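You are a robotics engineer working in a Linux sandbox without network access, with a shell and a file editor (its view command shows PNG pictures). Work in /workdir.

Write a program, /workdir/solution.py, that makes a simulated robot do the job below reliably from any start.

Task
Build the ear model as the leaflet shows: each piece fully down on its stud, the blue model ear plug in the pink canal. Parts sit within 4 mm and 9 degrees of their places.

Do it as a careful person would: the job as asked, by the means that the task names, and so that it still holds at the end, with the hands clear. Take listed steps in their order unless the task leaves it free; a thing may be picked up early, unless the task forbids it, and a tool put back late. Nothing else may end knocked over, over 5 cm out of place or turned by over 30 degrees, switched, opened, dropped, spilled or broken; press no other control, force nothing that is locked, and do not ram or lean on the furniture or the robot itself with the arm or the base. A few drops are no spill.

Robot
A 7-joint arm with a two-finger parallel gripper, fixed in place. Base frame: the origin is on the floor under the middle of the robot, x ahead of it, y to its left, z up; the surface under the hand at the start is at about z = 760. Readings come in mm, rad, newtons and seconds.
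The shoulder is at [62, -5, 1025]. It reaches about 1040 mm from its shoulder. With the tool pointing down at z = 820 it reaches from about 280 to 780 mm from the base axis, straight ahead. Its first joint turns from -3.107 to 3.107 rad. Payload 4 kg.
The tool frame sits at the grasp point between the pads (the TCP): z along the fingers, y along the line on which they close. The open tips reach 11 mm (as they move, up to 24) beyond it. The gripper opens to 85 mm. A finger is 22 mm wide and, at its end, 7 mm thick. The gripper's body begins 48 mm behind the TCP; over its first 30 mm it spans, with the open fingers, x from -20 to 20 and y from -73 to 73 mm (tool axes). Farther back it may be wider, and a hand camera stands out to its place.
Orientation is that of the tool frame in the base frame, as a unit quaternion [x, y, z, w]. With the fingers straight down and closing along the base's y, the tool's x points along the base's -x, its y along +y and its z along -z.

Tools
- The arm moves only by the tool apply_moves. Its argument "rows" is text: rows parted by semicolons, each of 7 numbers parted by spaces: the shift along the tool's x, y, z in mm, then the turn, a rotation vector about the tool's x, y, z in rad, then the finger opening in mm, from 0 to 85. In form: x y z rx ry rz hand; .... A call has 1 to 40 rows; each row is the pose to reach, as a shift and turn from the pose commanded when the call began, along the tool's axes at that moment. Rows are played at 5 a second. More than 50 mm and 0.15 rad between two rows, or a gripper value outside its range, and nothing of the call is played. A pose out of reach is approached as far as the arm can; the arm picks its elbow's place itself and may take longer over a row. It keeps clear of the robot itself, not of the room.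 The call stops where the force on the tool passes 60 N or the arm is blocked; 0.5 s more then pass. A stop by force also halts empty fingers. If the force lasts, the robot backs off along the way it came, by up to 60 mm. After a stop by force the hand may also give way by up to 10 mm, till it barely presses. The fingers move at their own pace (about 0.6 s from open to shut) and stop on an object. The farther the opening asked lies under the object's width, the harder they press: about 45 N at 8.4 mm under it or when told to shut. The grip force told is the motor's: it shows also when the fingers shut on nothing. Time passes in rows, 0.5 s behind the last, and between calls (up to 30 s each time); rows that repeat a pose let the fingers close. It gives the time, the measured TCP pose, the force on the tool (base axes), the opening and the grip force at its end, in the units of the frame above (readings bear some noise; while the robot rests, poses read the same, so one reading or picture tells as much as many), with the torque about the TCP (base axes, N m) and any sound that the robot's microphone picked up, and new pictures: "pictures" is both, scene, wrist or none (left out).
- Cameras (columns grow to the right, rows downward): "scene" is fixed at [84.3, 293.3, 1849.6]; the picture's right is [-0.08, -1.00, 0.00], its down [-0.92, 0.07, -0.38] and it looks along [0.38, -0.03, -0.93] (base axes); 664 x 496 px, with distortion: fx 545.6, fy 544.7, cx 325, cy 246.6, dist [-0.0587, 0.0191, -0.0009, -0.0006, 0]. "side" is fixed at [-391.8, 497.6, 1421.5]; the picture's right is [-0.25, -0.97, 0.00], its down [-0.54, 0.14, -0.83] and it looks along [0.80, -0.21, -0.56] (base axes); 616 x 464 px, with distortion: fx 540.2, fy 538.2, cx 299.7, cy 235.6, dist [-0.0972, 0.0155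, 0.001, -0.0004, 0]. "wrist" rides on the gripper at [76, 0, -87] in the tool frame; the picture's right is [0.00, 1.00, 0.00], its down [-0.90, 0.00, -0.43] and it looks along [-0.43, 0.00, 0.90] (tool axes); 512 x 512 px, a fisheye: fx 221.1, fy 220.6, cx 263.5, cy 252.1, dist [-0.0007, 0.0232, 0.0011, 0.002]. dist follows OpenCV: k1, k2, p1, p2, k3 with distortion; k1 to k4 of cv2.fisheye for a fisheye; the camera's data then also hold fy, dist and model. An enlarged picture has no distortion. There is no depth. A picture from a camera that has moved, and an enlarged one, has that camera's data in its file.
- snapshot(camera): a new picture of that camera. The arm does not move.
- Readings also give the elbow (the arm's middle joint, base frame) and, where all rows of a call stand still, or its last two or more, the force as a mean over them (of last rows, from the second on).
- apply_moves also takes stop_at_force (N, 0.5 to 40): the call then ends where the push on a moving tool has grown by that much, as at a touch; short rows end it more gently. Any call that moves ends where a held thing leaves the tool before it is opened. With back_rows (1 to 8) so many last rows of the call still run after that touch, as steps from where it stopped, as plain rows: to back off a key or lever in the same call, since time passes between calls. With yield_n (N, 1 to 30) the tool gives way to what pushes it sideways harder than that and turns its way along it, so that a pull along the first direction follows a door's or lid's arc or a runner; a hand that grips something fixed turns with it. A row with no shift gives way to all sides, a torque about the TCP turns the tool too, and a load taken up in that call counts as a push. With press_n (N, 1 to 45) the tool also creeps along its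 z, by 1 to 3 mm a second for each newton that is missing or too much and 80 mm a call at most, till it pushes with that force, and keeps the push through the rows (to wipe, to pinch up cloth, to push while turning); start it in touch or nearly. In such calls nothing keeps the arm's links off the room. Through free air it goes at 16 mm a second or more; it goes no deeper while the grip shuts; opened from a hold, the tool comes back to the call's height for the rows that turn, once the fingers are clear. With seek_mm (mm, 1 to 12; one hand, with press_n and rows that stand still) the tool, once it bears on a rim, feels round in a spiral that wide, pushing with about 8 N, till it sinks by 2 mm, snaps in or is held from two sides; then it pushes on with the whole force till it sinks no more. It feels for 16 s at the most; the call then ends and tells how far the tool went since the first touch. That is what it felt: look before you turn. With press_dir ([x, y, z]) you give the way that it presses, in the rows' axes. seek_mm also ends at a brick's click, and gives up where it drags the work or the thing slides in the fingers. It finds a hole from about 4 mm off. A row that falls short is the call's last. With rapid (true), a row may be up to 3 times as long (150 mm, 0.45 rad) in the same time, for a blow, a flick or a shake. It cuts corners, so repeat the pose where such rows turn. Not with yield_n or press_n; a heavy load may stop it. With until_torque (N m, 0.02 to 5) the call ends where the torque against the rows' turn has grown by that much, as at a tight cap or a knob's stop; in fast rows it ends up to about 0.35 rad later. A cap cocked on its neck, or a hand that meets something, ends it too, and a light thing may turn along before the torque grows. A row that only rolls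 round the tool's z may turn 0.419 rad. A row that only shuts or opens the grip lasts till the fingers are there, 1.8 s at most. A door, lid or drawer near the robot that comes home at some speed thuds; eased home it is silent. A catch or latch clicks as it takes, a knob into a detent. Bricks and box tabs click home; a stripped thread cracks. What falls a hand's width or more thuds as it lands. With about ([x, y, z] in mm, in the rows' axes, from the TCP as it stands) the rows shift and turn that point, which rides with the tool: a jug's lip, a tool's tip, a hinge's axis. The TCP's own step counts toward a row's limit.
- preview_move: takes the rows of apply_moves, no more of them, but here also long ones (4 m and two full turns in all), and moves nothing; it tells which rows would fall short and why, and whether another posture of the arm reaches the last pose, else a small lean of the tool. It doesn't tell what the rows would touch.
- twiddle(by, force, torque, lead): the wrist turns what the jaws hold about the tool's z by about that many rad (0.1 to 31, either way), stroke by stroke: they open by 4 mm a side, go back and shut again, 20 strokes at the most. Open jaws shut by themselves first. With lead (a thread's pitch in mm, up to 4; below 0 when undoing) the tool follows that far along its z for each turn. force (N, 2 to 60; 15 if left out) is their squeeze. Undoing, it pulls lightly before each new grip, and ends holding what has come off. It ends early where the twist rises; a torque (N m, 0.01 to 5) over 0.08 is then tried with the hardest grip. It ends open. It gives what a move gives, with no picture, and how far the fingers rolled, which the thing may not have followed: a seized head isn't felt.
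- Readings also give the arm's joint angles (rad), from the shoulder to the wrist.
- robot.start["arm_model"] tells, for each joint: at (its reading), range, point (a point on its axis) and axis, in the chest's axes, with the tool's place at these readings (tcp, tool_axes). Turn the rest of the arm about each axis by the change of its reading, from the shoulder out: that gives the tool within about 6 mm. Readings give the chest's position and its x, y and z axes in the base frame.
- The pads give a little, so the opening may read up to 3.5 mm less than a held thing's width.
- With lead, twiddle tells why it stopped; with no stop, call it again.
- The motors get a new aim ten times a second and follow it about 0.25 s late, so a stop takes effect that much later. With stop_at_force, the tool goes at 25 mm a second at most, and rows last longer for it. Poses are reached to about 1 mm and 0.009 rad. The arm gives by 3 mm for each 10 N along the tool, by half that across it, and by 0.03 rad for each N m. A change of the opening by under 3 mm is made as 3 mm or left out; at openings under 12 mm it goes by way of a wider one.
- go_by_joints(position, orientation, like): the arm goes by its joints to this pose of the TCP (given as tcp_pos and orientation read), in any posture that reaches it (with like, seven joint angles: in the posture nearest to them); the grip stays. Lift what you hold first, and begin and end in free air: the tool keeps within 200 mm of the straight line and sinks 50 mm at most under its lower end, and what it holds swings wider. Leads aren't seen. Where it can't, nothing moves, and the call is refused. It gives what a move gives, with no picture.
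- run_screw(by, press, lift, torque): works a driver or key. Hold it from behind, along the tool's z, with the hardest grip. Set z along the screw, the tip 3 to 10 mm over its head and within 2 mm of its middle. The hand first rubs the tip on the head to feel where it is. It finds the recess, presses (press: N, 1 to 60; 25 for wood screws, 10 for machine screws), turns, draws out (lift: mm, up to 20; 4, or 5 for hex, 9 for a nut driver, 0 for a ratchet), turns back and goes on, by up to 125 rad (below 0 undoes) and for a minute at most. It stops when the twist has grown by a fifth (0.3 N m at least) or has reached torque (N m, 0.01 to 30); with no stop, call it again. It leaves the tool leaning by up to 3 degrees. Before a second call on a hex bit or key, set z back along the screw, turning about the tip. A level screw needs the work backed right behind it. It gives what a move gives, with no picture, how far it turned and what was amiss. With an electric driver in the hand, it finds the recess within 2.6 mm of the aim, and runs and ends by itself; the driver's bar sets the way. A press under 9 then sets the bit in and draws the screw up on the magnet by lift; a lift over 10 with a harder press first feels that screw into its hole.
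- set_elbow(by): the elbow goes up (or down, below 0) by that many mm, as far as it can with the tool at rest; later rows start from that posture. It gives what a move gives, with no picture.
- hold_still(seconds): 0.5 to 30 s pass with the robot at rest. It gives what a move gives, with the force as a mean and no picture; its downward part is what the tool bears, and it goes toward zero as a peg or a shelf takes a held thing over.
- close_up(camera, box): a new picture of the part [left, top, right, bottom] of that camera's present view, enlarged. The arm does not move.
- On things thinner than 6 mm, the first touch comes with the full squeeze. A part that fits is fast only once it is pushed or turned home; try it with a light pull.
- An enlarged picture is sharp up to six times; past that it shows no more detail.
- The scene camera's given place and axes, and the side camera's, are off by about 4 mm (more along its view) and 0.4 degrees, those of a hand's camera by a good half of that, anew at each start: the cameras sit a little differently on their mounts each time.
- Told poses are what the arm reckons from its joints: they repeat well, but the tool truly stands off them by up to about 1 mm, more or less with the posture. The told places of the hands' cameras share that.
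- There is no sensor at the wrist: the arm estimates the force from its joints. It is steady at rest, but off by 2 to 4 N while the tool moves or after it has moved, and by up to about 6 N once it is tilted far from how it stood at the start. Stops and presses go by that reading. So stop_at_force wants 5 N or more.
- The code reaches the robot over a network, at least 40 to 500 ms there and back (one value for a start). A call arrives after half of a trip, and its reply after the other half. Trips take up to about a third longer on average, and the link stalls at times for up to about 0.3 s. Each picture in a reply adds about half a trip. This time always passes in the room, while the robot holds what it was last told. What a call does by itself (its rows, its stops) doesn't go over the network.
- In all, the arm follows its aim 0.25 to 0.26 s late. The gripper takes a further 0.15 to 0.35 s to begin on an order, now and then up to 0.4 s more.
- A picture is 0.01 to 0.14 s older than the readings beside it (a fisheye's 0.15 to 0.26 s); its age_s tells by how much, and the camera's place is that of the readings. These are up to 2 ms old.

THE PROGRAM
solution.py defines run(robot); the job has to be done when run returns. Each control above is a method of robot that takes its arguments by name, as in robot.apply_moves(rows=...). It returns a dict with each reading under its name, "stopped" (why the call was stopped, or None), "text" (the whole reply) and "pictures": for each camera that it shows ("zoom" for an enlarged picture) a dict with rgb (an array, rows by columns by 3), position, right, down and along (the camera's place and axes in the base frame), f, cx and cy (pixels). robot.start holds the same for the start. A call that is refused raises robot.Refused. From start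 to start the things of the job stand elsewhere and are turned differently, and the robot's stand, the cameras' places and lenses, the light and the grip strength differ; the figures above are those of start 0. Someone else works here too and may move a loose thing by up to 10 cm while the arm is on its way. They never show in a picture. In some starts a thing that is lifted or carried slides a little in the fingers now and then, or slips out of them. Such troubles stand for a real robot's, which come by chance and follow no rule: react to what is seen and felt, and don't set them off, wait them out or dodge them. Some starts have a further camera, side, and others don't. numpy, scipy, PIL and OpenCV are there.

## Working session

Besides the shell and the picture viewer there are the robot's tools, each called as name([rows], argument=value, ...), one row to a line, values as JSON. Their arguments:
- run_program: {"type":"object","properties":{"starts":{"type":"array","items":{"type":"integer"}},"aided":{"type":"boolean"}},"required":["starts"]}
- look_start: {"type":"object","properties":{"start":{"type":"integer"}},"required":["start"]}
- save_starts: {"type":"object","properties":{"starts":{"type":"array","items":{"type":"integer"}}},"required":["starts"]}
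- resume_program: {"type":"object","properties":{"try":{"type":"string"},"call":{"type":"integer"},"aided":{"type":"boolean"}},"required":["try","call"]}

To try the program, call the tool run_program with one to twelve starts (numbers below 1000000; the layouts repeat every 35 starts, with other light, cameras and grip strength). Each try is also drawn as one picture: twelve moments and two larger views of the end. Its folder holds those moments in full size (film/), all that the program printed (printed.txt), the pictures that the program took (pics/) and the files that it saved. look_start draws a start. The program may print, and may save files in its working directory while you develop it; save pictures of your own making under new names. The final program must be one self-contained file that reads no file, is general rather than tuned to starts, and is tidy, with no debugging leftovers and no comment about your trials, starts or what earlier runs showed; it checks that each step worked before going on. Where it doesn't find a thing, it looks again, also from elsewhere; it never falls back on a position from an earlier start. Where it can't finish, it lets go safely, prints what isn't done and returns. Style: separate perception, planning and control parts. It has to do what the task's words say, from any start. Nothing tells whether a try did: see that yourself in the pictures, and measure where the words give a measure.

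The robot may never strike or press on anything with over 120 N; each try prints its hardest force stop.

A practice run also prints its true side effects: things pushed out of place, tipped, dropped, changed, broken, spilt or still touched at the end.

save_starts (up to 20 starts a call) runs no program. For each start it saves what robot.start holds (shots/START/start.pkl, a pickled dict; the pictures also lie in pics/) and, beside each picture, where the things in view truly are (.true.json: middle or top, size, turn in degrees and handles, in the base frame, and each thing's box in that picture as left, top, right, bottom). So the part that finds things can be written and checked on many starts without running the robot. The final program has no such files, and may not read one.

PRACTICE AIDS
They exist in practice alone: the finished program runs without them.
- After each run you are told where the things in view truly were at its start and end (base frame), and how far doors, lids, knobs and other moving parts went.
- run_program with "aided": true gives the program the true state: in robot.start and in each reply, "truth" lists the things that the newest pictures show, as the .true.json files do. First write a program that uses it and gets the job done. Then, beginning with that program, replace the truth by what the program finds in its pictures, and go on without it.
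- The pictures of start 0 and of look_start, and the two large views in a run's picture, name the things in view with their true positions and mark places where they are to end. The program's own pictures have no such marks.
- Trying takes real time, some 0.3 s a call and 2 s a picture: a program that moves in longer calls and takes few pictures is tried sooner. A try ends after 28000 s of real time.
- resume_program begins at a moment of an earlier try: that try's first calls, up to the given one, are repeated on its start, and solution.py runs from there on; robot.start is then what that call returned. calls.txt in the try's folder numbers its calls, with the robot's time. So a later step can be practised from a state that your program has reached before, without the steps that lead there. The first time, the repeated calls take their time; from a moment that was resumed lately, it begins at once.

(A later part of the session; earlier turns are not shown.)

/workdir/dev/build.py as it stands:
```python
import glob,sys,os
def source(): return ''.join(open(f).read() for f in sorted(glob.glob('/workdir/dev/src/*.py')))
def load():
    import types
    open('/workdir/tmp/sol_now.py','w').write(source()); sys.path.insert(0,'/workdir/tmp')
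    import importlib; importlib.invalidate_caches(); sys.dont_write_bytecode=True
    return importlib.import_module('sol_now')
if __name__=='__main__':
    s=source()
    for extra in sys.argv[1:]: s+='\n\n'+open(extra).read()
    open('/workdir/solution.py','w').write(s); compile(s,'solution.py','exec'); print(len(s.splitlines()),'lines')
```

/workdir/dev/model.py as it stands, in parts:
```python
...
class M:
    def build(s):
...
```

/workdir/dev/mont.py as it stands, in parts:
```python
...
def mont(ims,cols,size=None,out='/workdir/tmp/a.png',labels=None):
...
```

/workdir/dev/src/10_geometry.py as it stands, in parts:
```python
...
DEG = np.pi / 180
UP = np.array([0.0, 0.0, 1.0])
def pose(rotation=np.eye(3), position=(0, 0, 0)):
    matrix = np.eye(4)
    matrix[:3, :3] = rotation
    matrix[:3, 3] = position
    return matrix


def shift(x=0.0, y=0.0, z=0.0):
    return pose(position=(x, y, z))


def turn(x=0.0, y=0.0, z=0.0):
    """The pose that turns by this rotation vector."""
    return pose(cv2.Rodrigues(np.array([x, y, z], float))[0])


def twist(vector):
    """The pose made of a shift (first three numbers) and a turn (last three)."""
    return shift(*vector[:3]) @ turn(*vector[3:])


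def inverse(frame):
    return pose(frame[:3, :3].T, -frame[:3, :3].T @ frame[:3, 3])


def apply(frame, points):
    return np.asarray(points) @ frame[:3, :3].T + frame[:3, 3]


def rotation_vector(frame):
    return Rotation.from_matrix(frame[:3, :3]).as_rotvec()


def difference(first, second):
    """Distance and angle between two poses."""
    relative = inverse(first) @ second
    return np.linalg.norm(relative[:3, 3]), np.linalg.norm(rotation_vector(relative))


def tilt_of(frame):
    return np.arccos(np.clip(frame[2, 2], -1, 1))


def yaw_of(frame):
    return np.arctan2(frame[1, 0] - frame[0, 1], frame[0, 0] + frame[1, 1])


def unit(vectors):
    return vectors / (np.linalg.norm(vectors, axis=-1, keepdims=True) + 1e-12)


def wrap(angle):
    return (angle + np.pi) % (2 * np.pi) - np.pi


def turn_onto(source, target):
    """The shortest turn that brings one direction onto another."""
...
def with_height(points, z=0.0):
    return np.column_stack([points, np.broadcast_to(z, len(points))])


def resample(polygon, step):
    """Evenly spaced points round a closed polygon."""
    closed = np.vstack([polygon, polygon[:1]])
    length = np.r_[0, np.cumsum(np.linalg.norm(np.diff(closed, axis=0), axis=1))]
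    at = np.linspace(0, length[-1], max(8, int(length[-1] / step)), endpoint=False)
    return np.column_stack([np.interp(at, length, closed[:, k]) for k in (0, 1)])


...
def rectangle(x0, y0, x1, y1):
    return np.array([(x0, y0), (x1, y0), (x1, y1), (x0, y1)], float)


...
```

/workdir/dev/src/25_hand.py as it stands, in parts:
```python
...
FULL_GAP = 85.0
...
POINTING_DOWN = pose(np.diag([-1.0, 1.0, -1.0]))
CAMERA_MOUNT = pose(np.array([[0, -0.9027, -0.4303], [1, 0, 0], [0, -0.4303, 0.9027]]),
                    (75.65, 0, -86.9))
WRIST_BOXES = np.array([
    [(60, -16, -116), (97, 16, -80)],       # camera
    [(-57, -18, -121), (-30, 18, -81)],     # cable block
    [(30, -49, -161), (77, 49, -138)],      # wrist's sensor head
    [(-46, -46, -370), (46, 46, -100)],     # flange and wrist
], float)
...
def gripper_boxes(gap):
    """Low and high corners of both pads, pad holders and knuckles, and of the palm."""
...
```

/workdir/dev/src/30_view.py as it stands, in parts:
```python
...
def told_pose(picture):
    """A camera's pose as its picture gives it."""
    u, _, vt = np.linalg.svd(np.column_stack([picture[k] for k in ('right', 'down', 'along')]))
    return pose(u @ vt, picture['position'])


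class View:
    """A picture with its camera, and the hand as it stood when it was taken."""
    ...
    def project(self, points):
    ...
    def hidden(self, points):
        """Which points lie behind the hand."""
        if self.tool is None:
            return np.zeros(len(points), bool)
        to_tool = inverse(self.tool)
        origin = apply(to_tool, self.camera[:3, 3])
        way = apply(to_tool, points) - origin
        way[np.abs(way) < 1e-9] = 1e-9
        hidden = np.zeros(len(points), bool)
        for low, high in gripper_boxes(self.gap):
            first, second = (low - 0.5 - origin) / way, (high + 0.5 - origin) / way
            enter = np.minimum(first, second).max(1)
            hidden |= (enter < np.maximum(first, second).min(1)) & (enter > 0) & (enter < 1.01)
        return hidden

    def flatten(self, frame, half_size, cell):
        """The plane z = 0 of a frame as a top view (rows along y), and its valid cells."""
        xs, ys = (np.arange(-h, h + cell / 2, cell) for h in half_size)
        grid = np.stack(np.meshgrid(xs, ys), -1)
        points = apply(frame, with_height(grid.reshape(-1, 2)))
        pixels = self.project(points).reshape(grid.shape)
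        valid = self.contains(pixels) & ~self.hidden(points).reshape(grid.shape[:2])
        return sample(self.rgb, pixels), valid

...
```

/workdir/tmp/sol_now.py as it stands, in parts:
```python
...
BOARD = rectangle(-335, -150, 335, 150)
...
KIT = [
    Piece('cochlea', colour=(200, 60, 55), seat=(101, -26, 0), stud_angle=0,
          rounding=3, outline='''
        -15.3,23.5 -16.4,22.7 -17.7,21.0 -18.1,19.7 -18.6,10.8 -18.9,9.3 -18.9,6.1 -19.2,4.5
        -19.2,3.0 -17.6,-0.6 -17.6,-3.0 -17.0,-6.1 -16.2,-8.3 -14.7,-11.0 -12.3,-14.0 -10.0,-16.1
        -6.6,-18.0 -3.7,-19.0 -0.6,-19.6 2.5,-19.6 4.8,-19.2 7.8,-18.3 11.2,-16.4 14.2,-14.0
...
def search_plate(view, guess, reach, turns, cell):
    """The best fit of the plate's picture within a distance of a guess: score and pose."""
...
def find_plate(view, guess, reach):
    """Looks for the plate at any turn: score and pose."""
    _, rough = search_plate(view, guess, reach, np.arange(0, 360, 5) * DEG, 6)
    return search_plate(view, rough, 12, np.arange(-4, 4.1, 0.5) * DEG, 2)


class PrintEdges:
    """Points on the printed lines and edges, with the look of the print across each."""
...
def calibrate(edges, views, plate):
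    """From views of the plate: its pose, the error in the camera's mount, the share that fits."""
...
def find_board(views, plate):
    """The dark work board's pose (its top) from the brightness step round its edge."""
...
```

```bash
cd /workdir && cat > dev/src/40_reach.py <<'E'


# ======================================================================
# Planning: what the arm reaches, its routes, and where to look from
# ======================================================================

TABLE_HEIGHT = 760.0
SHOULDER = np.array([60.0, 0.0, 1025.0])
UPPER_ARM, FOREARM, HAND_LENGTH = 420.8, 314.4, 309.5
# For the elbow and the wrist's three joints: the range that is used, and its margins.
JOINT_LOW, JOINT_HIGH = np.array([0.22, -1.9, 0.22, -2.85]), np.array([2.5, 1.9, 1.95, 2.85])
JOINT_MARGIN = np.array([0.15, 0.6, 0.25, 0.4])


def posture(tool):
    """The joint angles for a tool pose with the elbow at its highest; None if too far."""
    x, y, z = tool[:3, 3] - HAND_LENGTH * tool[:3, 2] - SHOULDER
    bend = (x * x + y * y + z * z - UPPER_ARM ** 2 - FOREARM ** 2) / (2 * UPPER_ARM * FOREARM)
    if abs(bend) > 1:
        return None
    heading, elbow = np.arctan2(y, x), np.arccos(bend)
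    lift = np.arctan2(np.hypot(x, y), z) - np.arctan2(FOREARM * np.sin(elbow), UPPER_ARM + FOREARM * bend)
    hand = (turn(z=heading) @ turn(y=lift + elbow))[:3, :3].T @ tool[:3, :3]
    return np.array([heading, lift, 0, elbow, -np.arctan2(hand[1, 2], hand[0, 2]),
                     np.arccos(np.clip(hand[2, 2], -1, 1)), wrap(np.pi - np.arctan2(hand[2, 1], -hand[2, 0]))])


def strain(*tools):
    """0 for poses that are all reached with ease, more near a limit, infinite beyond one."""
    worst = 0.0
    for joints in map(posture, tools):
        room = -1 if joints is None else np.min(
            np.minimum(joints[3:] - JOINT_LOW, JOINT_HIGH - joints[3:]) / JOINT_MARGIN)
        if room < 0:
            return np.inf
        worst = max(worst, 1 - room)
    return worst


def bearing(position):
    return np.arctan2(position[1] - SHOULDER[1], position[0] - SHOULDER[0])


def lean_of(tool):
    return np.arccos(np.clip(-tool[2, 2], -1, 1))


def hand_pose(position, roll=0.0, lean=(0.0, 0.0)):
    """A tool pose. At roll 0 the camera is on the far side; the lean is outward and leftward."""
    return (shift(*position) @ turn(z=bearing(position)) @ turn(lean[1], -lean[0])
            @ turn(z=roll + np.pi) @ POINTING_DOWN)


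def roll_and_lean(tool, last_joint):
    """The inverse of hand_pose, with the roll on the same side as the last joint's angle."""
    local = turn(z=-bearing(tool[:3, 3])) @ tool
    leaning = turn_onto(-UP, local[:3, 2])
    roll = yaw_of(inverse(leaning) @ local @ POINTING_DOWN) - np.pi
    vector = rotation_vector(leaning)
    return np.array([last_joint + wrap(roll - last_joint), -vector[1], vector[0]])


def box_corners(boxes):
    picks = np.array(list(itertools.product((0, 1), repeat=3)))
    return boxes[:, picks, np.arange(3)].reshape(-1, 3)


def hand_corners(gap):
    return box_corners(np.vstack([gripper_boxes(gap), WRIST_BOXES]))


def route(start, last_joint, end, floor, body):
    """Poses from start to end that keep the body's points (tool frame) above the floor."""
    first, last = roll_and_lean(start, last_joint), roll_and_lean(end, posture(end)[6])
    nearest = min(420, *(np.linalg.norm(p[:2, 3] - SHOULDER[:2]) for p in (start, end)))
    poses = []
    for share in np.linspace(0, 1, 13):
        position = start[:3, 3] + share * (end[:3, 3] - start[:3, 3])
        outward = position[:2] - SHOULDER[:2]
        position[:2] = SHOULDER[:2] + unit(outward) * max(np.linalg.norm(outward), nearest)
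        roll, *lean = first + share * (last - first)
        tool = hand_pose(position, roll, lean)
        poses.append(shift(z=max(0, floor - apply(tool, body)[:, 2].min())) @ tool)
    return poses


def trespass(tool, gap, zone):
    """How far the hand sticks out of the zone that is known to hold nothing tall.

    Higher up it may stand out farther, as things round the zone lean away from it.
    """
    points = apply(tool, hand_corners(gap))
    allowed = np.minimum(25 + 0.6 * (points[:, 2] - TABLE_HEIGHT), 140)
    return max(0.0, np.max((points[:, :2] @ zone[:, :2].T + zone[:, 2]).max(1) - allowed))


def zone_round(*places):
    """The half planes of the smallest convex zone round the robot and these places."""
    return ConvexHull(np.vstack([SHOULDER[:2], *(np.atleast_2d(p)[:, :2] for p in places)])).equations


def viewpoint(target, radius, camera_offset, zone, floor, now, rolls=None):
    """A tool pose that shows a disc round the target, from about this offset to it."""
    roll_now = roll_and_lean(now, 0.0)[0]
    rolls = [roll_now, *np.arange(-2.4, 2.5, 0.6)] if rolls is None else rolls
    outward = turn(z=bearing(target))[:3, 0]
    rim = target + radius * with_height(unit(resample(rectangle(-1, -1, 1, 1), 0.5)))
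    choices = [(abs(pull) / 25 + abs(lean) / 0.25 + 0.3 * abs(roll - roll_now) + 0.2 * abs(roll), pull, lean, roll)
               for pull in (0, -30, -60, 30, 60, 100, 150, 220) for lean in (0, -0.2, 0.2, 0.4, 0.6) for roll in rolls]
    best, least = None, np.inf
    for cost, pull, lean, roll in sorted(choices):
        if cost > least:
            break
        camera = target + camera_offset - pull * outward
        tool = hand_pose(camera, roll, (lean, 0)) @ shift(*-CAMERA_MOUNT[:3, 3])
        tool = shift(z=max(0, floor - apply(tool, hand_corners(FULL_GAP))[:, 2].min())) @ tool
        sights = apply(inverse(tool @ CAMERA_MOUNT), rim)
        cost += (2 * strain(tool) + trespass(tool, FULL_GAP, zone) / 4
                 + 12 * np.mean(behind_hand(tool, FULL_GAP, (tool @ CAMERA_MOUNT)[:3, 3], rim))
                 + 12 * np.mean(unit(sights)[:, 2] < np.cos(62 * DEG)))
        if cost < least:
            best, least = tool, cost
    return best
E
python - <<'E'
s=open('/workdir/dev/src/30_view.py').read()
a=s.index("        to_tool = inverse(self.tool)"); b=s.index("    def flatten")
s=s[:a]+"        return behind_hand(self.tool, self.gap, self.camera[:3, 3], points)\n\n"+s[b:]
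open('/workdir/dev/src/30_view.py','w').write(s)
open('/workdir/dev/src/25_hand.py','a').write('''

def behind_hand(tool, gap, eye, points):
    """Which points the gripper hides from an eye."""
    origin = apply(inverse(tool), eye)
    way = apply(inverse(tool), points) - origin
    way[np.abs(way) < 1e-9] = 1e-9
    hidden = np.zeros(len(points), bool)
    for low, high in gripper_boxes(gap):
        first, second = (low - 0.5 - origin) / way, (high + 0.5 - origin) / way
        enter = np.minimum(first, second).max(1)
        hidden |= (enter < np.maximum(first, second).min(1)) & (enter > 0) & (enter < 1.01)
    return hidden
''')
E
cat > dev/src/50_arm.py <<'E'


# ======================================================================
# Control: moving the arm and taking pictures
# ======================================================================

class Trouble(Exception):
    """A step did not work; the caller looks again and tries anew."""


class Arm:
    """Moves the tool to poses in the base frame and takes views with the hand's camera."""

    def __init__(self, robot):
        self.robot = robot
        self.reading = robot.start
        self.opening = min(robot.start['finger_gap'], FULL_GAP)
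        self.lens = robot.start['pictures']['wrist']
        self.mount_error = np.eye(4)
        self.told_offsets = []

    @property
    def tool(self):
        return pose(Rotation.from_quat(self.reading['orientation']).as_matrix(), self.reading['tcp_pos'])

    @property
    def gap(self):
        return self.reading['finger_gap']

    @property
    def joints(self):
        return np.array(self.reading['joint angles'])

    def follow(self, poses, step=40.0, rest=1, **options):
        """Goes through the poses; gives the reason if the robot stopped short, else None."""
        rows, previous = [], self.tool
        for goal in poses:
            distance, angle = difference(previous, goal)
            count = max(1, int(np.ceil(max(distance / step, angle / 0.125))))
            relative = inverse(previous) @ goal
            whole = np.r_[relative[:3, 3], rotation_vector(relative)]
            rows += [previous @ twist(whole * k / count) for k in range(1, count + 1)]
            previous = goal
        rows += [previous] * rest
        for first in range(0, len(rows), 40):
            moves = [inverse(self.tool) @ row for row in rows[first:first + 40]]
            text = ';'.join(' '.join(f'{v:.4f}' for v in (*move[:3, 3], *rotation_vector(move), self.opening))
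                            for move in moves)
            self.reading = self.robot.apply_moves(rows=text, **options)
            if self.reading['stopped']:
                return self.reading['stopped']
        return None

    def move(self, *poses, step=40.0):
        """Goes through poses in free air."""
        stopped = self.follow(poses, step)
        distance, angle = difference(self.tool, poses[-1])
        if stopped or distance > 12 or angle > 0.08:
            raise Trouble(f'a move ended early ({stopped or "out of reach"})')

    def settle(self, goal):
        """Takes out what is left between the tool and a nearby pose."""
        for _ in range(3):
            distance, angle = difference(self.tool, goal)
            if distance < 0.5 and angle < 0.004:
                return
            self.move(goal)

    def set_fingers(self, opening):
        self.opening = float(np.clip(opening, 0, FULL_GAP))
        self.reading = self.robot.apply_moves(rows=';'.join([f'0 0 0 0 0 0 {self.opening:.1f}'] * 4))

    def travel(self, goal, floor, load=None):
        """Goes to a pose, rising so that the hand and its load (tool frame) pass over the floor."""
        body = hand_corners(self.gap) if load is None else np.vstack([hand_corners(self.gap), load])
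        poses = route(self.tool, self.joints[6], goal, floor, body)
        if difference(self.tool, poses[0])[0] > 3:
            poses = [poses[0], *poses]
        if difference(goal, poses[-1])[0] > 3:
            self.move(*thinned(self.tool, poses), step=45 if load is None else 30)
            self.straighten()
            self.move(goal, step=20)
        else:
            self.move(*thinned(self.tool, poses), step=45 if load is None else 30)
            self.straighten()

    def straighten(self):
        """Raises the elbow if it has swung far to a side."""
        if abs(self.joints[2]) > 0.45:
            self.reading = self.robot.set_elbow(by=250)

    def hand_view(self, picture):
        """A view of the hand's camera, placed by the tool's pose and the calibrated mount."""
        told = told_pose(picture)
        self.told_offsets.append(told[:3, 3] - (self.tool @ CAMERA_MOUNT)[:3, 3])
        camera = shift(*-np.median(self.told_offsets, axis=0)) @ told
        return View(picture, camera @ self.mount_error, camera @ inverse(CAMERA_MOUNT), self.gap)

    def look(self, points):
        """An enlarged view of the hand's camera that takes in these points."""
        lens = View(self.lens, self.tool @ CAMERA_MOUNT @ self.mount_error)
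        pixels = lens.project(points)
        middle, half = (pixels.max(0) + pixels.min(0)) / 2, np.clip(np.ptp(pixels, axis=0).max() / 2, 30, 190)
        middle = np.clip(middle, half, lens.size - 1 - half)
        box = [int(round(v)) for v in (*(middle - half), *(middle + half))]
        return self.hand_view(self.robot.close_up(camera='wrist', box=box)['pictures']['zoom'])

    def snapshot(self, camera):
        picture = self.robot.snapshot(camera=camera)['pictures'][camera]
        return self.hand_view(picture) if camera == 'wrist' else View(picture)
E
cat >> dev/src/40_reach.py <<'E'


def thinned(start, poses):
    """The poses without those that lie on the straight way between their neighbours."""
    kept, previous = [], start
    for this, following in zip(poses, poses[1:]):
        whole, first, second = (np.array(difference(a, b)) for a, b in
                                ((previous, following), (previous, this), (this, following)))
        if (whole > (40, 0.125)).any() or first[0] + second[0] > whole[0] + 0.5:
            kept.append(this)
            previous = this
    return [*kept, poses[-1]]
E
cat >> dev/src/10_geometry.py <<'E'


def ring(centre, radius):
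    """Points on a level circle."""
    angles = np.arange(0, 360, 22.5) * DEG
    return centre + radius * with_height(np.column_stack([np.cos(angles), np.sin(angles)]))
E
sed -i 's/rim = target + radius \* with_height(unit(resample(rectangle(-1, -1, 1, 1), 0.5)))/rim = ring(target, radius)/' dev/src/40_reach.py
cat > dev/collect.py <<'E'
import pickle, time
def run(robot):
    arm=Arm(robot); log=dict(survey=[],close={},calib=[]); edges=PrintEdges()
    def keep(v): return dict(picture=v.picture,camera=v.camera,tool=v.tool,gap=v.gap)
    views=[arm.hand_view(p) if c=='wrist' else View(p) for c,p in robot.start['pictures'].items()]
    sc,plate=max((find_plate(v,shift(400,0,782),500) for v in views),key=lambda r:r[0])
    TR={t['name']:t for t in robot.start['truth']}
    zone=zone_round(apply(plate,with_height(BOARD+(0,30)))); floor=830
    def go(T):
        arm.travel(T,floor); q=posture(T); print('   q',np.round(arm.joints,2),np.round(arm.joints-q,2),np.round(difference(arm.tool,T),3))
    def up(v):
        for t in v: TR[t['name']]=t
    r0=np.sign(arm.joints[6]); cal=[]
    for i,(x,sl,roll) in enumerate([(0,(0,0),1.6*r0),(-70,(70,0),1.6*r0),(70,(-70,-40),0),(-70,(60,-50),0),(0,(0,-80),-1.6*r0),(70,(-70,30),-1.6*r0)]):
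        t=apply(plate,[x,0,0]); T=viewpoint(t,90,plate[:3,:3]@[*sl,280 if i==0 else 190],zone,floor,arm.tool,[roll]); go(T)
        v=arm.look(ring(t,170 if i==0 else 100)); cal.append(v); log['calib'].append(keep(v))
        if i==0: sc,plate=search_plate(v,plate,30,np.arange(-4,4.1,.5)*DEG,2)
    t0=time.time(); plate,arm.mount_error,share=calibrate(edges,cal,plate); b=TR['ear model base']
    print('plate',np.round(plate[:3,3],2),round(yaw_of(plate)/DEG,2),round(tilt_of(plate)/DEG,2),b['centre'],b['yaw'],'mount',np.round(arm.mount_error[:3,3],2),np.round(rotation_vector(arm.mount_error)/DEG,2),share,time.time()-t0)
    sv=[]
    for x,y in [(-300,-10),(-300,150),(0,150),(300,150),(300,-10),(0,-60)]:
        t=apply(plate,[x,y,-14]); go(viewpoint(t,150,np.array([0,0,330.]),zone,floor,arm.tool)); v=arm.look(ring(t,200)); sv.append(v); log['survey'].append(keep(v))
    board=find_board(sv,plate); print('board',np.round(board[:3,3],1),yaw_of(board)/DEG,TR.get('walnut work board'))
    for p in KIT:
        if p.name not in TR: print('missing',p.name); continue
        t=np.array(TR[p.name]['centre'],float); z=zone_round(apply(board,with_height(BOARD)),t); L=[]
        far=np.hypot(*t[:2])>780
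        if not (TR[p.name].get('tilt') or far or np.random.rand()<.3): continue
        inward=np.arctan2(*(plate[:2,3]*.6-t[:2])[::-1])
        for k,(a,s) in enumerate([(0,0),(1.1,85),(-1.1,85)]):
            T=viewpoint(t,p.radius+8,np.array([s*np.cos(inward+a),s*np.sin(inward+a),165]),z,floor,arm.tool); go(T)
            L.append(keep(arm.look(ring(t,p.radius+22))))
        log['close'][p.name]=L
    log.update(plate=plate,board=board,truth=TR,mount=arm.mount_error); pickle.dump(log,open('log.pkl','wb'))
E
python dev/build.py dev/collect.py
```

```text
1108 lines
```

run_program(starts=[26], aided=true)

```text
start 26: the program ran to its end; ended at 114 s after 72 calls; force stops 0; side effects: none; picture: runs/009_start26/film.png
truly, at the start (base frame, mm): ear model base middle [467.0, 226.0, 778.0], turned -45.0 degrees; outer ear middle [421.0, 500.0, 779.0], turned -51.0 degrees; wide canal piece middle [300.0, 402.0, 777.0], turned -106.0 degrees; narrow canal piece middle [709.0, 205.0, 777.0], turned -34.0 degrees; eardrum middle [560.0, 308.0, 776.0], turned -25.0 degrees; hammer bone middle [172.0, 431.0, 766.0], turned -126.0 degrees; anvil bone middle [724.0, 73.0, 777.0], turned -128.0 degrees; stirrup bone middle [516.0, 434.0, 776.0], turned 145.0 degrees; balance organ middle [742.0, 144.0, 778.0], turned 132.0 degrees; cochlea middle [867.0, 139.0, 772.0], turned -68.0 degrees; nerve middle [259.0, 578.0, 769.0], turned 148.0 degrees; throat tube middle [769.0, -7.0, 769.0], turned 136.0 degrees; model ear plug middle [209.0, 367.0, 777.0], turned -89.0 degrees; walnut work board middle [495.0, 255.0, 764.0], turned -45.0 degrees; demonstration ear block middle [234.0, 706.0, 781.0], turned -45.0 degrees
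truly, at the end (base frame, mm): ear model base middle [467.0, 226.0, 778.0], turned -45.0 degrees; outer ear middle [421.0, 500.0, 779.0], turned -51.0 degrees; wide canal piece middle [300.0, 402.0, 777.0], turned -106.0 degrees; narrow canal piece middle [709.0, 205.0, 777.0], turned -34.0 degrees; eardrum middle [560.0, 308.0, 776.0], turned -25.0 degrees; hammer bone middle [172.0, 431.0, 766.0], turned -126.0 degrees; anvil bone middle [724.0, 73.0, 777.0], turned -128.0 degrees; stirrup bone middle [516.0, 434.0, 776.0], turned 145.0 degrees; balance organ middle [742.0, 144.0, 778.0], turned 132.0 degrees; cochlea middle [867.0, 139.0, 772.0], turned -68.0 degrees; nerve middle [259.0, 578.0, 769.0], turned 148.0 degrees; throat tube middle [769.0, -7.0, 769.0], turned 136.0 degrees; model ear plug middle [209.0, 367.0, 777.0], turned -89.0 degrees; walnut work board middle [495.0, 255.0, 764.0], turned -45.0 degrees; demonstration ear block middle [234.0, 706.0, 781.0], turned -45.0 degrees
truly, parts that move: right mouse button slides from 0 (shut) to 1 (open) mm: -0 at the start, -0 to -0 on the way, -0 at the end; mouse wheel turns from 0 (shut) to 360 (open) degrees: -0 at the start, -0 to -0 on the way, -0 at the end; left mouse button slides from 0 (shut) to 1 (open) mm: -0 at the start, -0 to -0 on the way, -0 at the end
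] [-0.03  0.01 -0.03 -0.01  0.    0.01 -0.01] [1.825 0.007]
board [496.6 256.1 768.5] -44.625116630692595 {'name': 'walnut work board', 'centre': [495.0, 255.0, 764.0], 'size': [670.0, 300.0, 8.0], 'yaw': -45.0, 'tilt': 0, 'foot_top_z': [760.0, 768.0]}
   q [ 0.19  1.18  0.11  0.52 -0.12  1.25  0.04] [ 0.02 -0.    0.11  0.   -0.12  0.    0.04] [0.724 0.007]
   q [ 0.11  1.14  0.12  0.55 -0.11  1.45  0.04] [ 0.03 -0.    0.12  0.01 -0.11  0.    0.03] [0.451 0.004]
   q [ 0.3   1.09  0.09  0.71 -0.09  1.14  0.04] [ 0.02 -0.    0.09 -0.   -0.09  0.    0.03] [0.923 0.002]
   q [ 0.05  0.94  0.15  1.01 -0.13  1.2   0.08] [ 0.06 -0.    0.15  0.01 -0.13  0.    0.08] [1.142 0.004]
   q [-0.02  0.81  0.17  1.29 -0.14  1.05  0.1 ] [ 0.08 -0.    0.17  0.01 -0.14  0.    0.1 ] [0.92  0.004]
   q [ 0.16  0.92  0.12  1.06 -0.1   1.17  0.06] [ 0.05  0.    0.12 -0.   -0.1   0.01  0.06] [1.054 0.006]
   q [ 1.14  0.74 -0.18  1.45  0.15  0.96 -0.12] [-0.1   0.01 -0.18 -0.01  0.15  0.01 -0.12] [1.085 0.007]
   q [ 1.02  0.73 -0.12  1.47  0.09  0.95 -0.07] [-0.08  0.01 -0.12 -0.    0.09 -0.   -0.07] [1.298 0.006]
   q [ 1.03  0.67 -0.35  1.64  0.28  0.88  0.45] [-0.22  0.03 -0.35 -0.    0.28  0.02 -0.24] [0.62  0.005]
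   q [ 0.91  0.52 -0.39  1.98  0.3   0.71  0.52] [-0.28  0.04 -0.39 -0.01  0.3   0.03 -0.29] [0.684 0.003]
   q [ 0.73  0.56 -0.38  1.89  0.29  0.75  0.68] [-0.27  0.04 -0.38 -0.01  0.29  0.03 -0.27] [0.658 0.005]
   q [ 1.01  0.41 -0.3   2.15  0.22  0.61  0.91] [-0.23  0.02 -0.3  -0.01  0.22  0.01 -0.23] [0.716 0.006]
   q [ 0.19  0.99 -0.01  0.88  0.    1.28  1.24] [-0.01  0.   -0.01 -0.    0.    0.    0.  ] [1.591 0.006]
   q [ 0.07  0.89 -0.02  1.09  0.02  1.16  1.34] [-0.01 -0.   -0.02  0.    0.02 -0.   -0.02] [0.774 0.009]
   q [ 0.28  0.97 -0.07  0.92  0.06  1.25  1.44] [-0.03  0.   -0.07  0.    0.06 -0.   -0.02] [0.399 0.005]
   q [ 0.7   0.61 -0.27  1.71  0.21  0.85  1.44] [-0.18  0.02 -0.27 -0.    0.21  0.01 -0.19] [0.654 0.004]
   q [ 0.58  0.58 -0.16  1.76  0.12  0.82  1.26] [-0.12  0.01 -0.16 -0.01  0.12  0.01 -0.1 ] [0.788 0.005]
   q [ 0.76  0.48 -0.29  1.96  0.21  0.73  1.34] [-0.21  0.02 -0.29 -0.01  0.21  0.01 -0.21] [0.691 0.006]
   q [ 0.73  0.51 -0.36  1.92  0.24  0.76  1.5 ] [-0.26  0.04 -0.36 -0.02  0.24  0.03 -0.23] [0.955 0.007]
   q [ 0.57  0.58 -0.35  1.8   0.26  0.82  1.66] [-0.24  0.04 -0.35 -0.01  0.26  0.02 -0.24] [0.681 0.004]
   q [ 0.87  0.41 -0.28  2.09  0.18  0.66  1.93] [-0.22  0.02 -0.28 -0.    0.18  0.   -0.18] [0.704 0.007]
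```

```bash
cd /workdir; head -14 runs/009_start26/printed.txt; wc -l dev/src/*; cat > tmp/v.py <<'E'
import sys; sys.path.insert(0,'/workdir/dev')
import pickle; from mont import mont
L=pickle.load(open(sys.argv[1]+'/log.pkl','rb'))
mont([v['picture']['rgb'][...,::-1] for v in L['calib'][:2]+L['survey']],4,(400,400))
E
rm -f tmp/a.png; python tmp/v.py runs/009_start26
```

```text
   q [ 0.56  0.46  0.3   1.52 -0.14  1.19  1.89] [ 0.19  0.01  0.3   0.01 -0.14  0.01  0.13] [1.038 0.003]
   q [ 0.55  0.56  0.3   1.66 -0.19  0.95  1.93] [ 0.19  0.01  0.3   0.01 -0.19  0.02  0.17] [0.337 0.003]
   q [ 0.85  0.3   0.45  2.22 -0.33  0.46  0.34] [ 0.36  0.01  0.45  0.01 -0.33  0.02  0.34] [0.339 0.003]
   q [ 0.89  0.32  0.5   2.11 -0.22  0.76  0.25] [ 0.39  0.01  0.5   0.01 -0.22  0.02  0.25] [0.554 0.003]
   q [ 1.08  0.46  0.6   1.93 -0.34  0.86 -1.44] [ 0.43  0.04  0.6   0.02 -0.34  0.04  0.35] [0.609 0.005]
   q [ 0.94  0.63  0.43  1.56 -0.29  1.01 -1.51] [ 0.27  0.02  0.43  0.01 -0.29  0.03  0.24] [0.292 0.007]
plate [466.85 226.5  782.58] -45.13 0.16 [467.0, 226.0, 778.0] -45.0 mount [-0.16  0.02  2.84] [-0.05 -0.13  0.25] 0.230400734423648 0.5938014984130859
   q [ 1.49  0.46  0.28  1.39 -0.12  1.31 -1.8 ] [ 0.18 -0.    0.28  0.02 -0.12  0.    0.11] [0.897 0.007]
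   q [ 1.25  0.92  0.3   0.53 -0.23  1.72 -1.84] [ 0.07  0.01  0.3  -0.01 -0.23  0.03  0.08] [1.72  0.009]
   q [ 0.78  0.9   0.38  0.58 -0.3   1.69 -1.92] [ 0.1   0.01  0.38  0.01 -0.3   0.02  0.11] [0.886 0.004]
   q [ 0.19  0.99  0.16  0.37 -0.14  1.78  0.04] [ 0.02  0.    0.16 -0.01 -0.14  0.01  0.04] [1.24  0.002]
   q [ 0.11  0.56  0.19  1.2  -0.1   1.38  0.08] [ 0.1  -0.    0.19  0.01 -0.1  -0.    0.08] [0.2   0.006]
   q [ 0.44  0.11 -0.03  1.86  0.    1.18  0.  ] [-0.03  0.01 -0.03 -0.01  0.    0.01 -0.01] [1.825 0.007]
board [496.6 256.1 768.5] -44.625116630692595 {'name': 'walnut work board', 'centre': [495.0, 255.0, 764.0], 'size': [670.0, 300.0, 8.0], 'yaw': -45.0, 'tilt': 0, 'foot_top_z': [760.0, 768.0]}
  151 dev/src/10_geometry.py
  122 dev/src/20_kit.py
  112 dev/src/21_kit_data.py
   49 dev/src/25_hand.py
  235 dev/src/30_view.py
  158 dev/src/32_base.py
  135 dev/src/40_reach.py
  110 dev/src/50_arm.py
 1072 total
```

View /workdir/tmp/a.png

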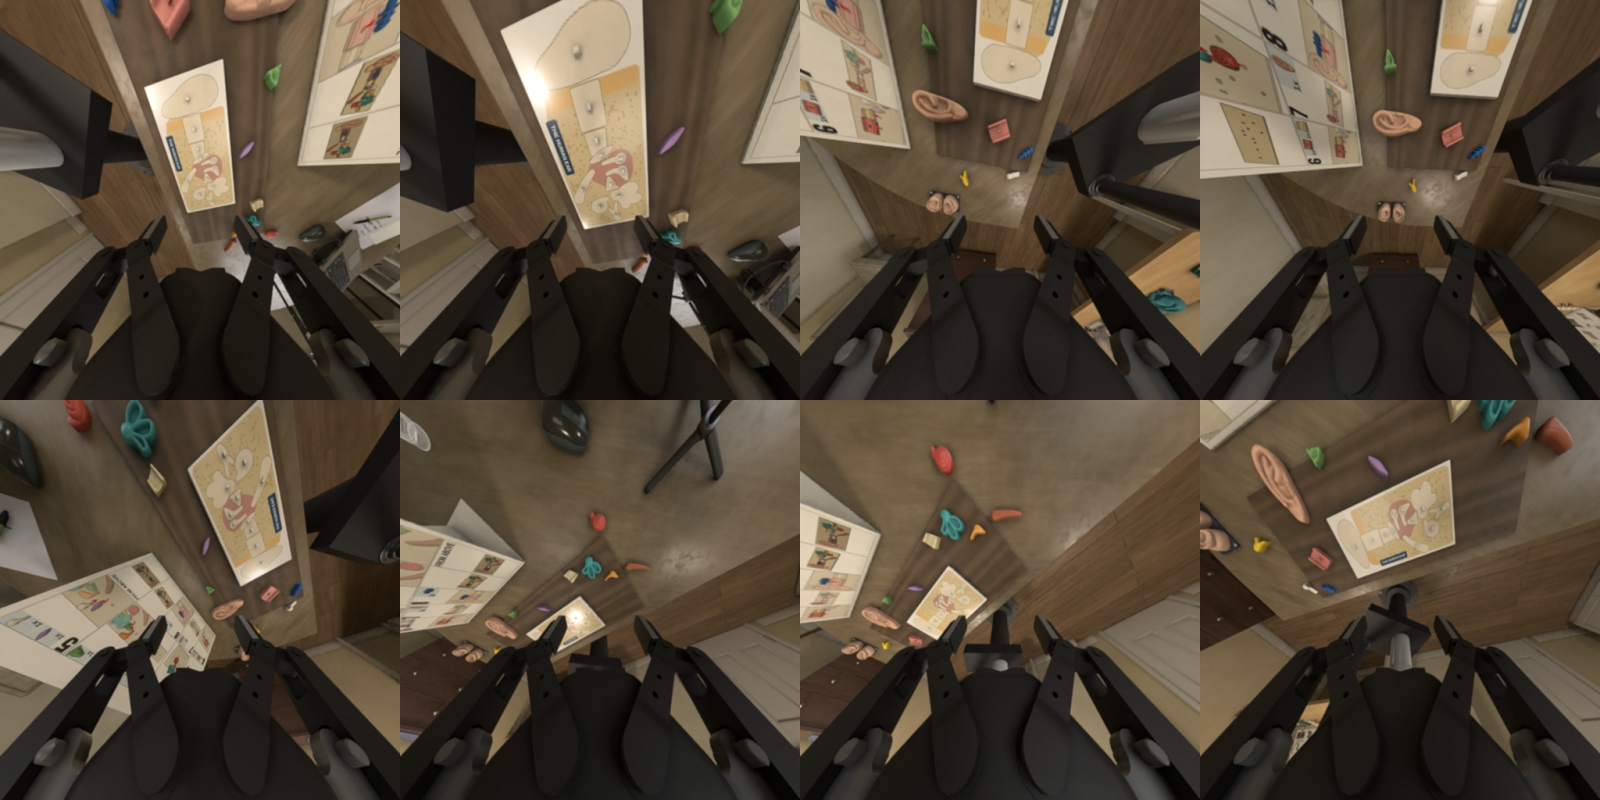

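```bash
cd /workdir && grep -n close_up runs/009_start26/calls.txt | head -5; cat > tmp/v.py <<'E'
import sys,re; sys.path.insert(0,'/workdir/dev')
import pickle,numpy as np,cv2
L=pickle.load(open('runs/009_start26/log.pkl','rb')); w=pickle.load(open('shots/26/start.pkl','rb'))['pictures']['wrist']
V=L['calib']+L['survey']+[v for l in L['close'].values() for v in l]
B=[list(map(float,re.search(r'\[(.*?)\]',l).group(1).split(','))) for l in open('runs/009_start26/calls.txt') if 'close_up' in l]
K=np.array([[w['f'],0,w['cx']],[0,w['fy'],w['cy']],[0,0,1]])
for b,v in list(zip(B,V))[::3]:
    p=v['picture']; h,ww=p['rgb'].shape[:2]
    U=cv2.fisheye.undistortPoints(np.array([[[x,y] for y in (b[1],(b[1]+b[3])/2,b[3]) for x in (b[0],(b[0]+b[2])/2,b[2])]]),K,np.array(w['dist'][:4]))[0]
    print(b,p['rgb'].shape,'range',np.round([-p['cx']/p['f'],-p['cy']/p['f'],(ww-p['cx'])/p['f'],(h-p['cy'])/p['f']],2),'corners',np.round([*U.min(0),*U.max(0)],2),'mid',np.round([U[3,0],U[1,1],U[5,0],U[7,1]],2),np.round(U[4],2))
E
python tmp/v.py
```

```text
2:2 4.8 s close_up
4:4 6.8 s close_up
7:7 14.6 s close_up
10:10 17.4 s close_up
13:13 25.2 s close_upTraceback (most recent call last):
  File "/workdir/tmp/v.py", line 5, in <module>
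    B=[list(map(float,re.search(r'\[(.*?)\]',l).group(1).split(','))) for l in open('runs/009_start26/calls.txt') if 'close_up' in l]
                      ^^^^^^^^^^^^^^^^^^^^^^^^^^^^^^^
AttributeError: 'NoneType' object has no attribute 'group'
```

```bash
cd /workdir && head -8 runs/009_start26/calls.txt | cut -c1-200; ls runs/009_start26/pics | head -8; cat runs/009_start26/pics/$(ls runs/009_start26/pics | grep zoom.json | head -1); cat > tmp/v.py <<'E'
import sys,re; sys.path.insert(0,'/workdir/dev')
import build; build.load(); from sol_now import *
import pickle
L=pickle.load(open('runs/009_start26/log.pkl','rb')); w=pickle.load(open('shots/26/start.pkl','rb'))['pictures']['wrist']
K=np.array([[w['f'],0,w['cx']],[0,w['fy'],w['cy']],[0,0,1]])
TR=L['truth']; P={p.name:p for p in KIT}
J=[(v,ring(np.array(TR[n]['centre'],float),P[n].radius+22)) for n,l in L['close'].items() for v in l][::3]+[(v,ring(apply(L['plate'],[x,y,-14]),200)) for v,(x,y) in zip(L['survey'],[(-300,-10),(-300,150),(0,150),(300,150),(300,-10),(0,-60)])]
for v,pts in J:
    lens=View(w,v['camera']); pixels=lens.project(pts)
    middle, half = (pixels.max(0) + pixels.min(0)) / 2, np.clip(np.ptp(pixels, axis=0).max() / 2, 30, 190)
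    middle = np.clip(middle, half, lens.size - 1 - half); b=[int(round(x)) for x in (*(middle - half), *(middle + half))]
    p=v['picture']; h,ww=p['rgb'].shape[:2]
    U=cv2.fisheye.undistortPoints(np.array([[[x,y] for y in (b[1],(b[1]+b[3])/2,b[3]) for x in (b[0],(b[0]+b[2])/2,b[2])]]),K,np.array(w['dist'][:4]))[0]
    print(b,p['rgb'].shape[:2],'range',np.round([-p['cx']/p['f'],-p['cy']/p['f'],(ww-p['cx'])/p['f'],(h-p['cy'])/p['f']],2),'corners',np.round([*U.min(0),*U.max(0)],2),'mid',np.round([U[3,0],U[1,1],U[5,0],U[7,1]],2),np.round(U[4],2))
E
python tmp/v.py
```

```text
1 4.6 s apply_moves
2 4.8 s close_up
3 6.6 s apply_moves
4 6.8 s close_up
5 12.9 s apply_moves
6 14.4 s set_elbow
7 14.6 s close_up
8 16.1 s apply_moves
000_scene.json
000_scene.png
000_side.json
000_side.png
000_wrist.json
000_wrist.png
002_zoom.json
002_zoom.png
{"position": [461.6, 234.7, 1062.0], "right": [0.8487, 0.5288, -0.0004], "down": [0.4777, -0.7665, 0.4293], "along": [0.2266, -0.3645, -0.9032], "f": 119.4, "cx": 255.8, "cy": 255.8, "age_s": 0.21}[200, 133, 329, 262] (512, 512) range [-0.33 -0.62  0.34  0.05] corners [-0.33 -0.62  0.34  0.05] mid [-0.3  -0.6   0.31  0.04] [ 0.   -0.25]
[175, 60, 359, 244] (512, 512) range [-0.59 -1.26  0.63 -0.04] corners [-0.57 -1.26  0.62 -0.04] mid [-0.46 -1.16  0.5  -0.04] [ 0.02 -0.49]
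[192, 82, 333, 223] (512, 512) range [-0.44 -1.    0.43 -0.13] corners [-0.42 -1.    0.41 -0.13] mid [-0.36 -0.96  0.35 -0.13] [-0.   -0.48]
[194, 82, 333, 221] (512, 512) range [-0.44 -1.    0.42 -0.14] corners [-0.41 -1.    0.41 -0.14] mid [-0.35 -0.96  0.35 -0.14] [ 0.   -0.49]
[201, 87, 330, 215] (512, 512) range [-0.38 -0.95  0.4  -0.17] corners [-0.36 -0.95  0.38 -0.17] mid [-0.31 -0.92  0.33 -0.17] [ 0.01 -0.49]
[188, 76, 338, 226] (512, 512) range [-0.47 -1.05  0.47 -0.12] corners [-0.45 -1.06  0.45 -0.12] mid [-0.38 -1.01  0.38 -0.12] [-0.   -0.49]
[196, 85, 331, 219] (512, 512) range [-0.41 -0.97  0.41 -0.15] corners [-0.39 -0.97  0.39 -0.15] mid [-0.34 -0.94  0.34 -0.15] [ 0.   -0.49]
[139, 26, 390, 277] (512, 512) range [-2.14 -2.14  2.15  2.15] corners [-1.   -1.83  1.02  0.13] mid [-0.68 -1.56  0.7   0.11] [ 0.   -0.49]
[136, 26, 388, 278] (512, 512) range [-2.14 -2.14  2.15  2.15] corners [-1.03 -1.83  1.    0.13] mid [-0.7  -1.56  0.68  0.12] [-0.01 -0.49]
[137, 24, 389, 276] (512, 512) range [-2.14 -2.14  2.15  2.15] corners [-1.03 -1.86  1.02  0.12] mid [-0.7  -1.58  0.69  0.11] [-0.  -0.5]
[137, 25, 389, 277] (512, 512) range [-2.14 -2.14  2.15  2.15] corners [-1.02 -1.84  1.01  0.13] mid [-0.7  -1.57  0.69  0.11] [-0.   -0.49]
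[138, 26, 389, 277] (512, 512) range [-2.14 -2.14  2.15  2.15] corners [-1.01 -1.82  1.01  0.13] mid [-0.69 -1.56  0.69  0.11] [ 0.   -0.49]
[138, 25, 388, 275] (512, 512) range [-2.14 -2.14  2.15  2.15] corners [-1.01 -1.84  1.    0.12] mid [-0.69 -1.57  0.68  0.1 ] [-0.  -0.5]
```

```bash
cd /workdir && python - <<'E'
s=open('dev/src/50_arm.py').read()
a=s.index("        middle, half = (pixels.max(0)"); b=s.index("        box = [int(round(v))")
s=s[:a]+'''        middle, half = (pixels.max(0) + pixels.min(0)) / 2, max(np.ptp(pixels, axis=0).max() / 2, 30)
        while np.linalg.norm(np.abs(middle - lens.centre) + half) > WIDEST_SIGHT * lens.focal[0]:
            middle, half = middle + 0.01 * (lens.centre - middle), max(0.985 * half, 30)
'''+s[b:]
s=s.replace("abs(self.joints[2]) > 0.45","abs(self.joints[2]) > 0.6")
open('dev/src/50_arm.py','w').write(s)
s=open('dev/src/25_hand.py').read()
s=s.replace("WRIST_BOXES =","WIDEST_SIGHT = 58 * DEG     # an enlarged picture's corners must stay this near the camera's axis\nWRIST_BOXES =",1)
open('dev/src/25_hand.py','w').write(s)
s=open('dev/src/40_reach.py').read()
s=s.replace("np.cos(62 * DEG)","np.cos(WIDEST_SIGHT - 4 * DEG)")
open('dev/src/40_reach.py','w').write(s)
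s=open('dev/collect.py').read()
s=s.replace("[(-300,-10),(-300,150),(0,150),(300,150),(300,-10),(0,-60)]","[(-350,-20),(-350,170),(-115,160),(115,160),(350,170),(350,-20),(0,-50)]").replace("ring(t,200)","ring(t,170)").replace("viewpoint(t,150,","viewpoint(t,140,")
s=s.replace("print('   q',np.round(arm.joints,2),np.round(arm.joints-q,2),np.round(difference(arm.tool,T),3))","log.setdefault('q',[]).append((arm.joints,q,difference(arm.tool,T)))")
s=s.replace("280 if i==0","330 if i==0").replace(",TR.get('walnut work board'))",")").replace("<.3)","<.4)")
open('dev/collect.py','w').write(s)
E
python dev/build.py dev/collect.py
```

```text
1110 lines
```

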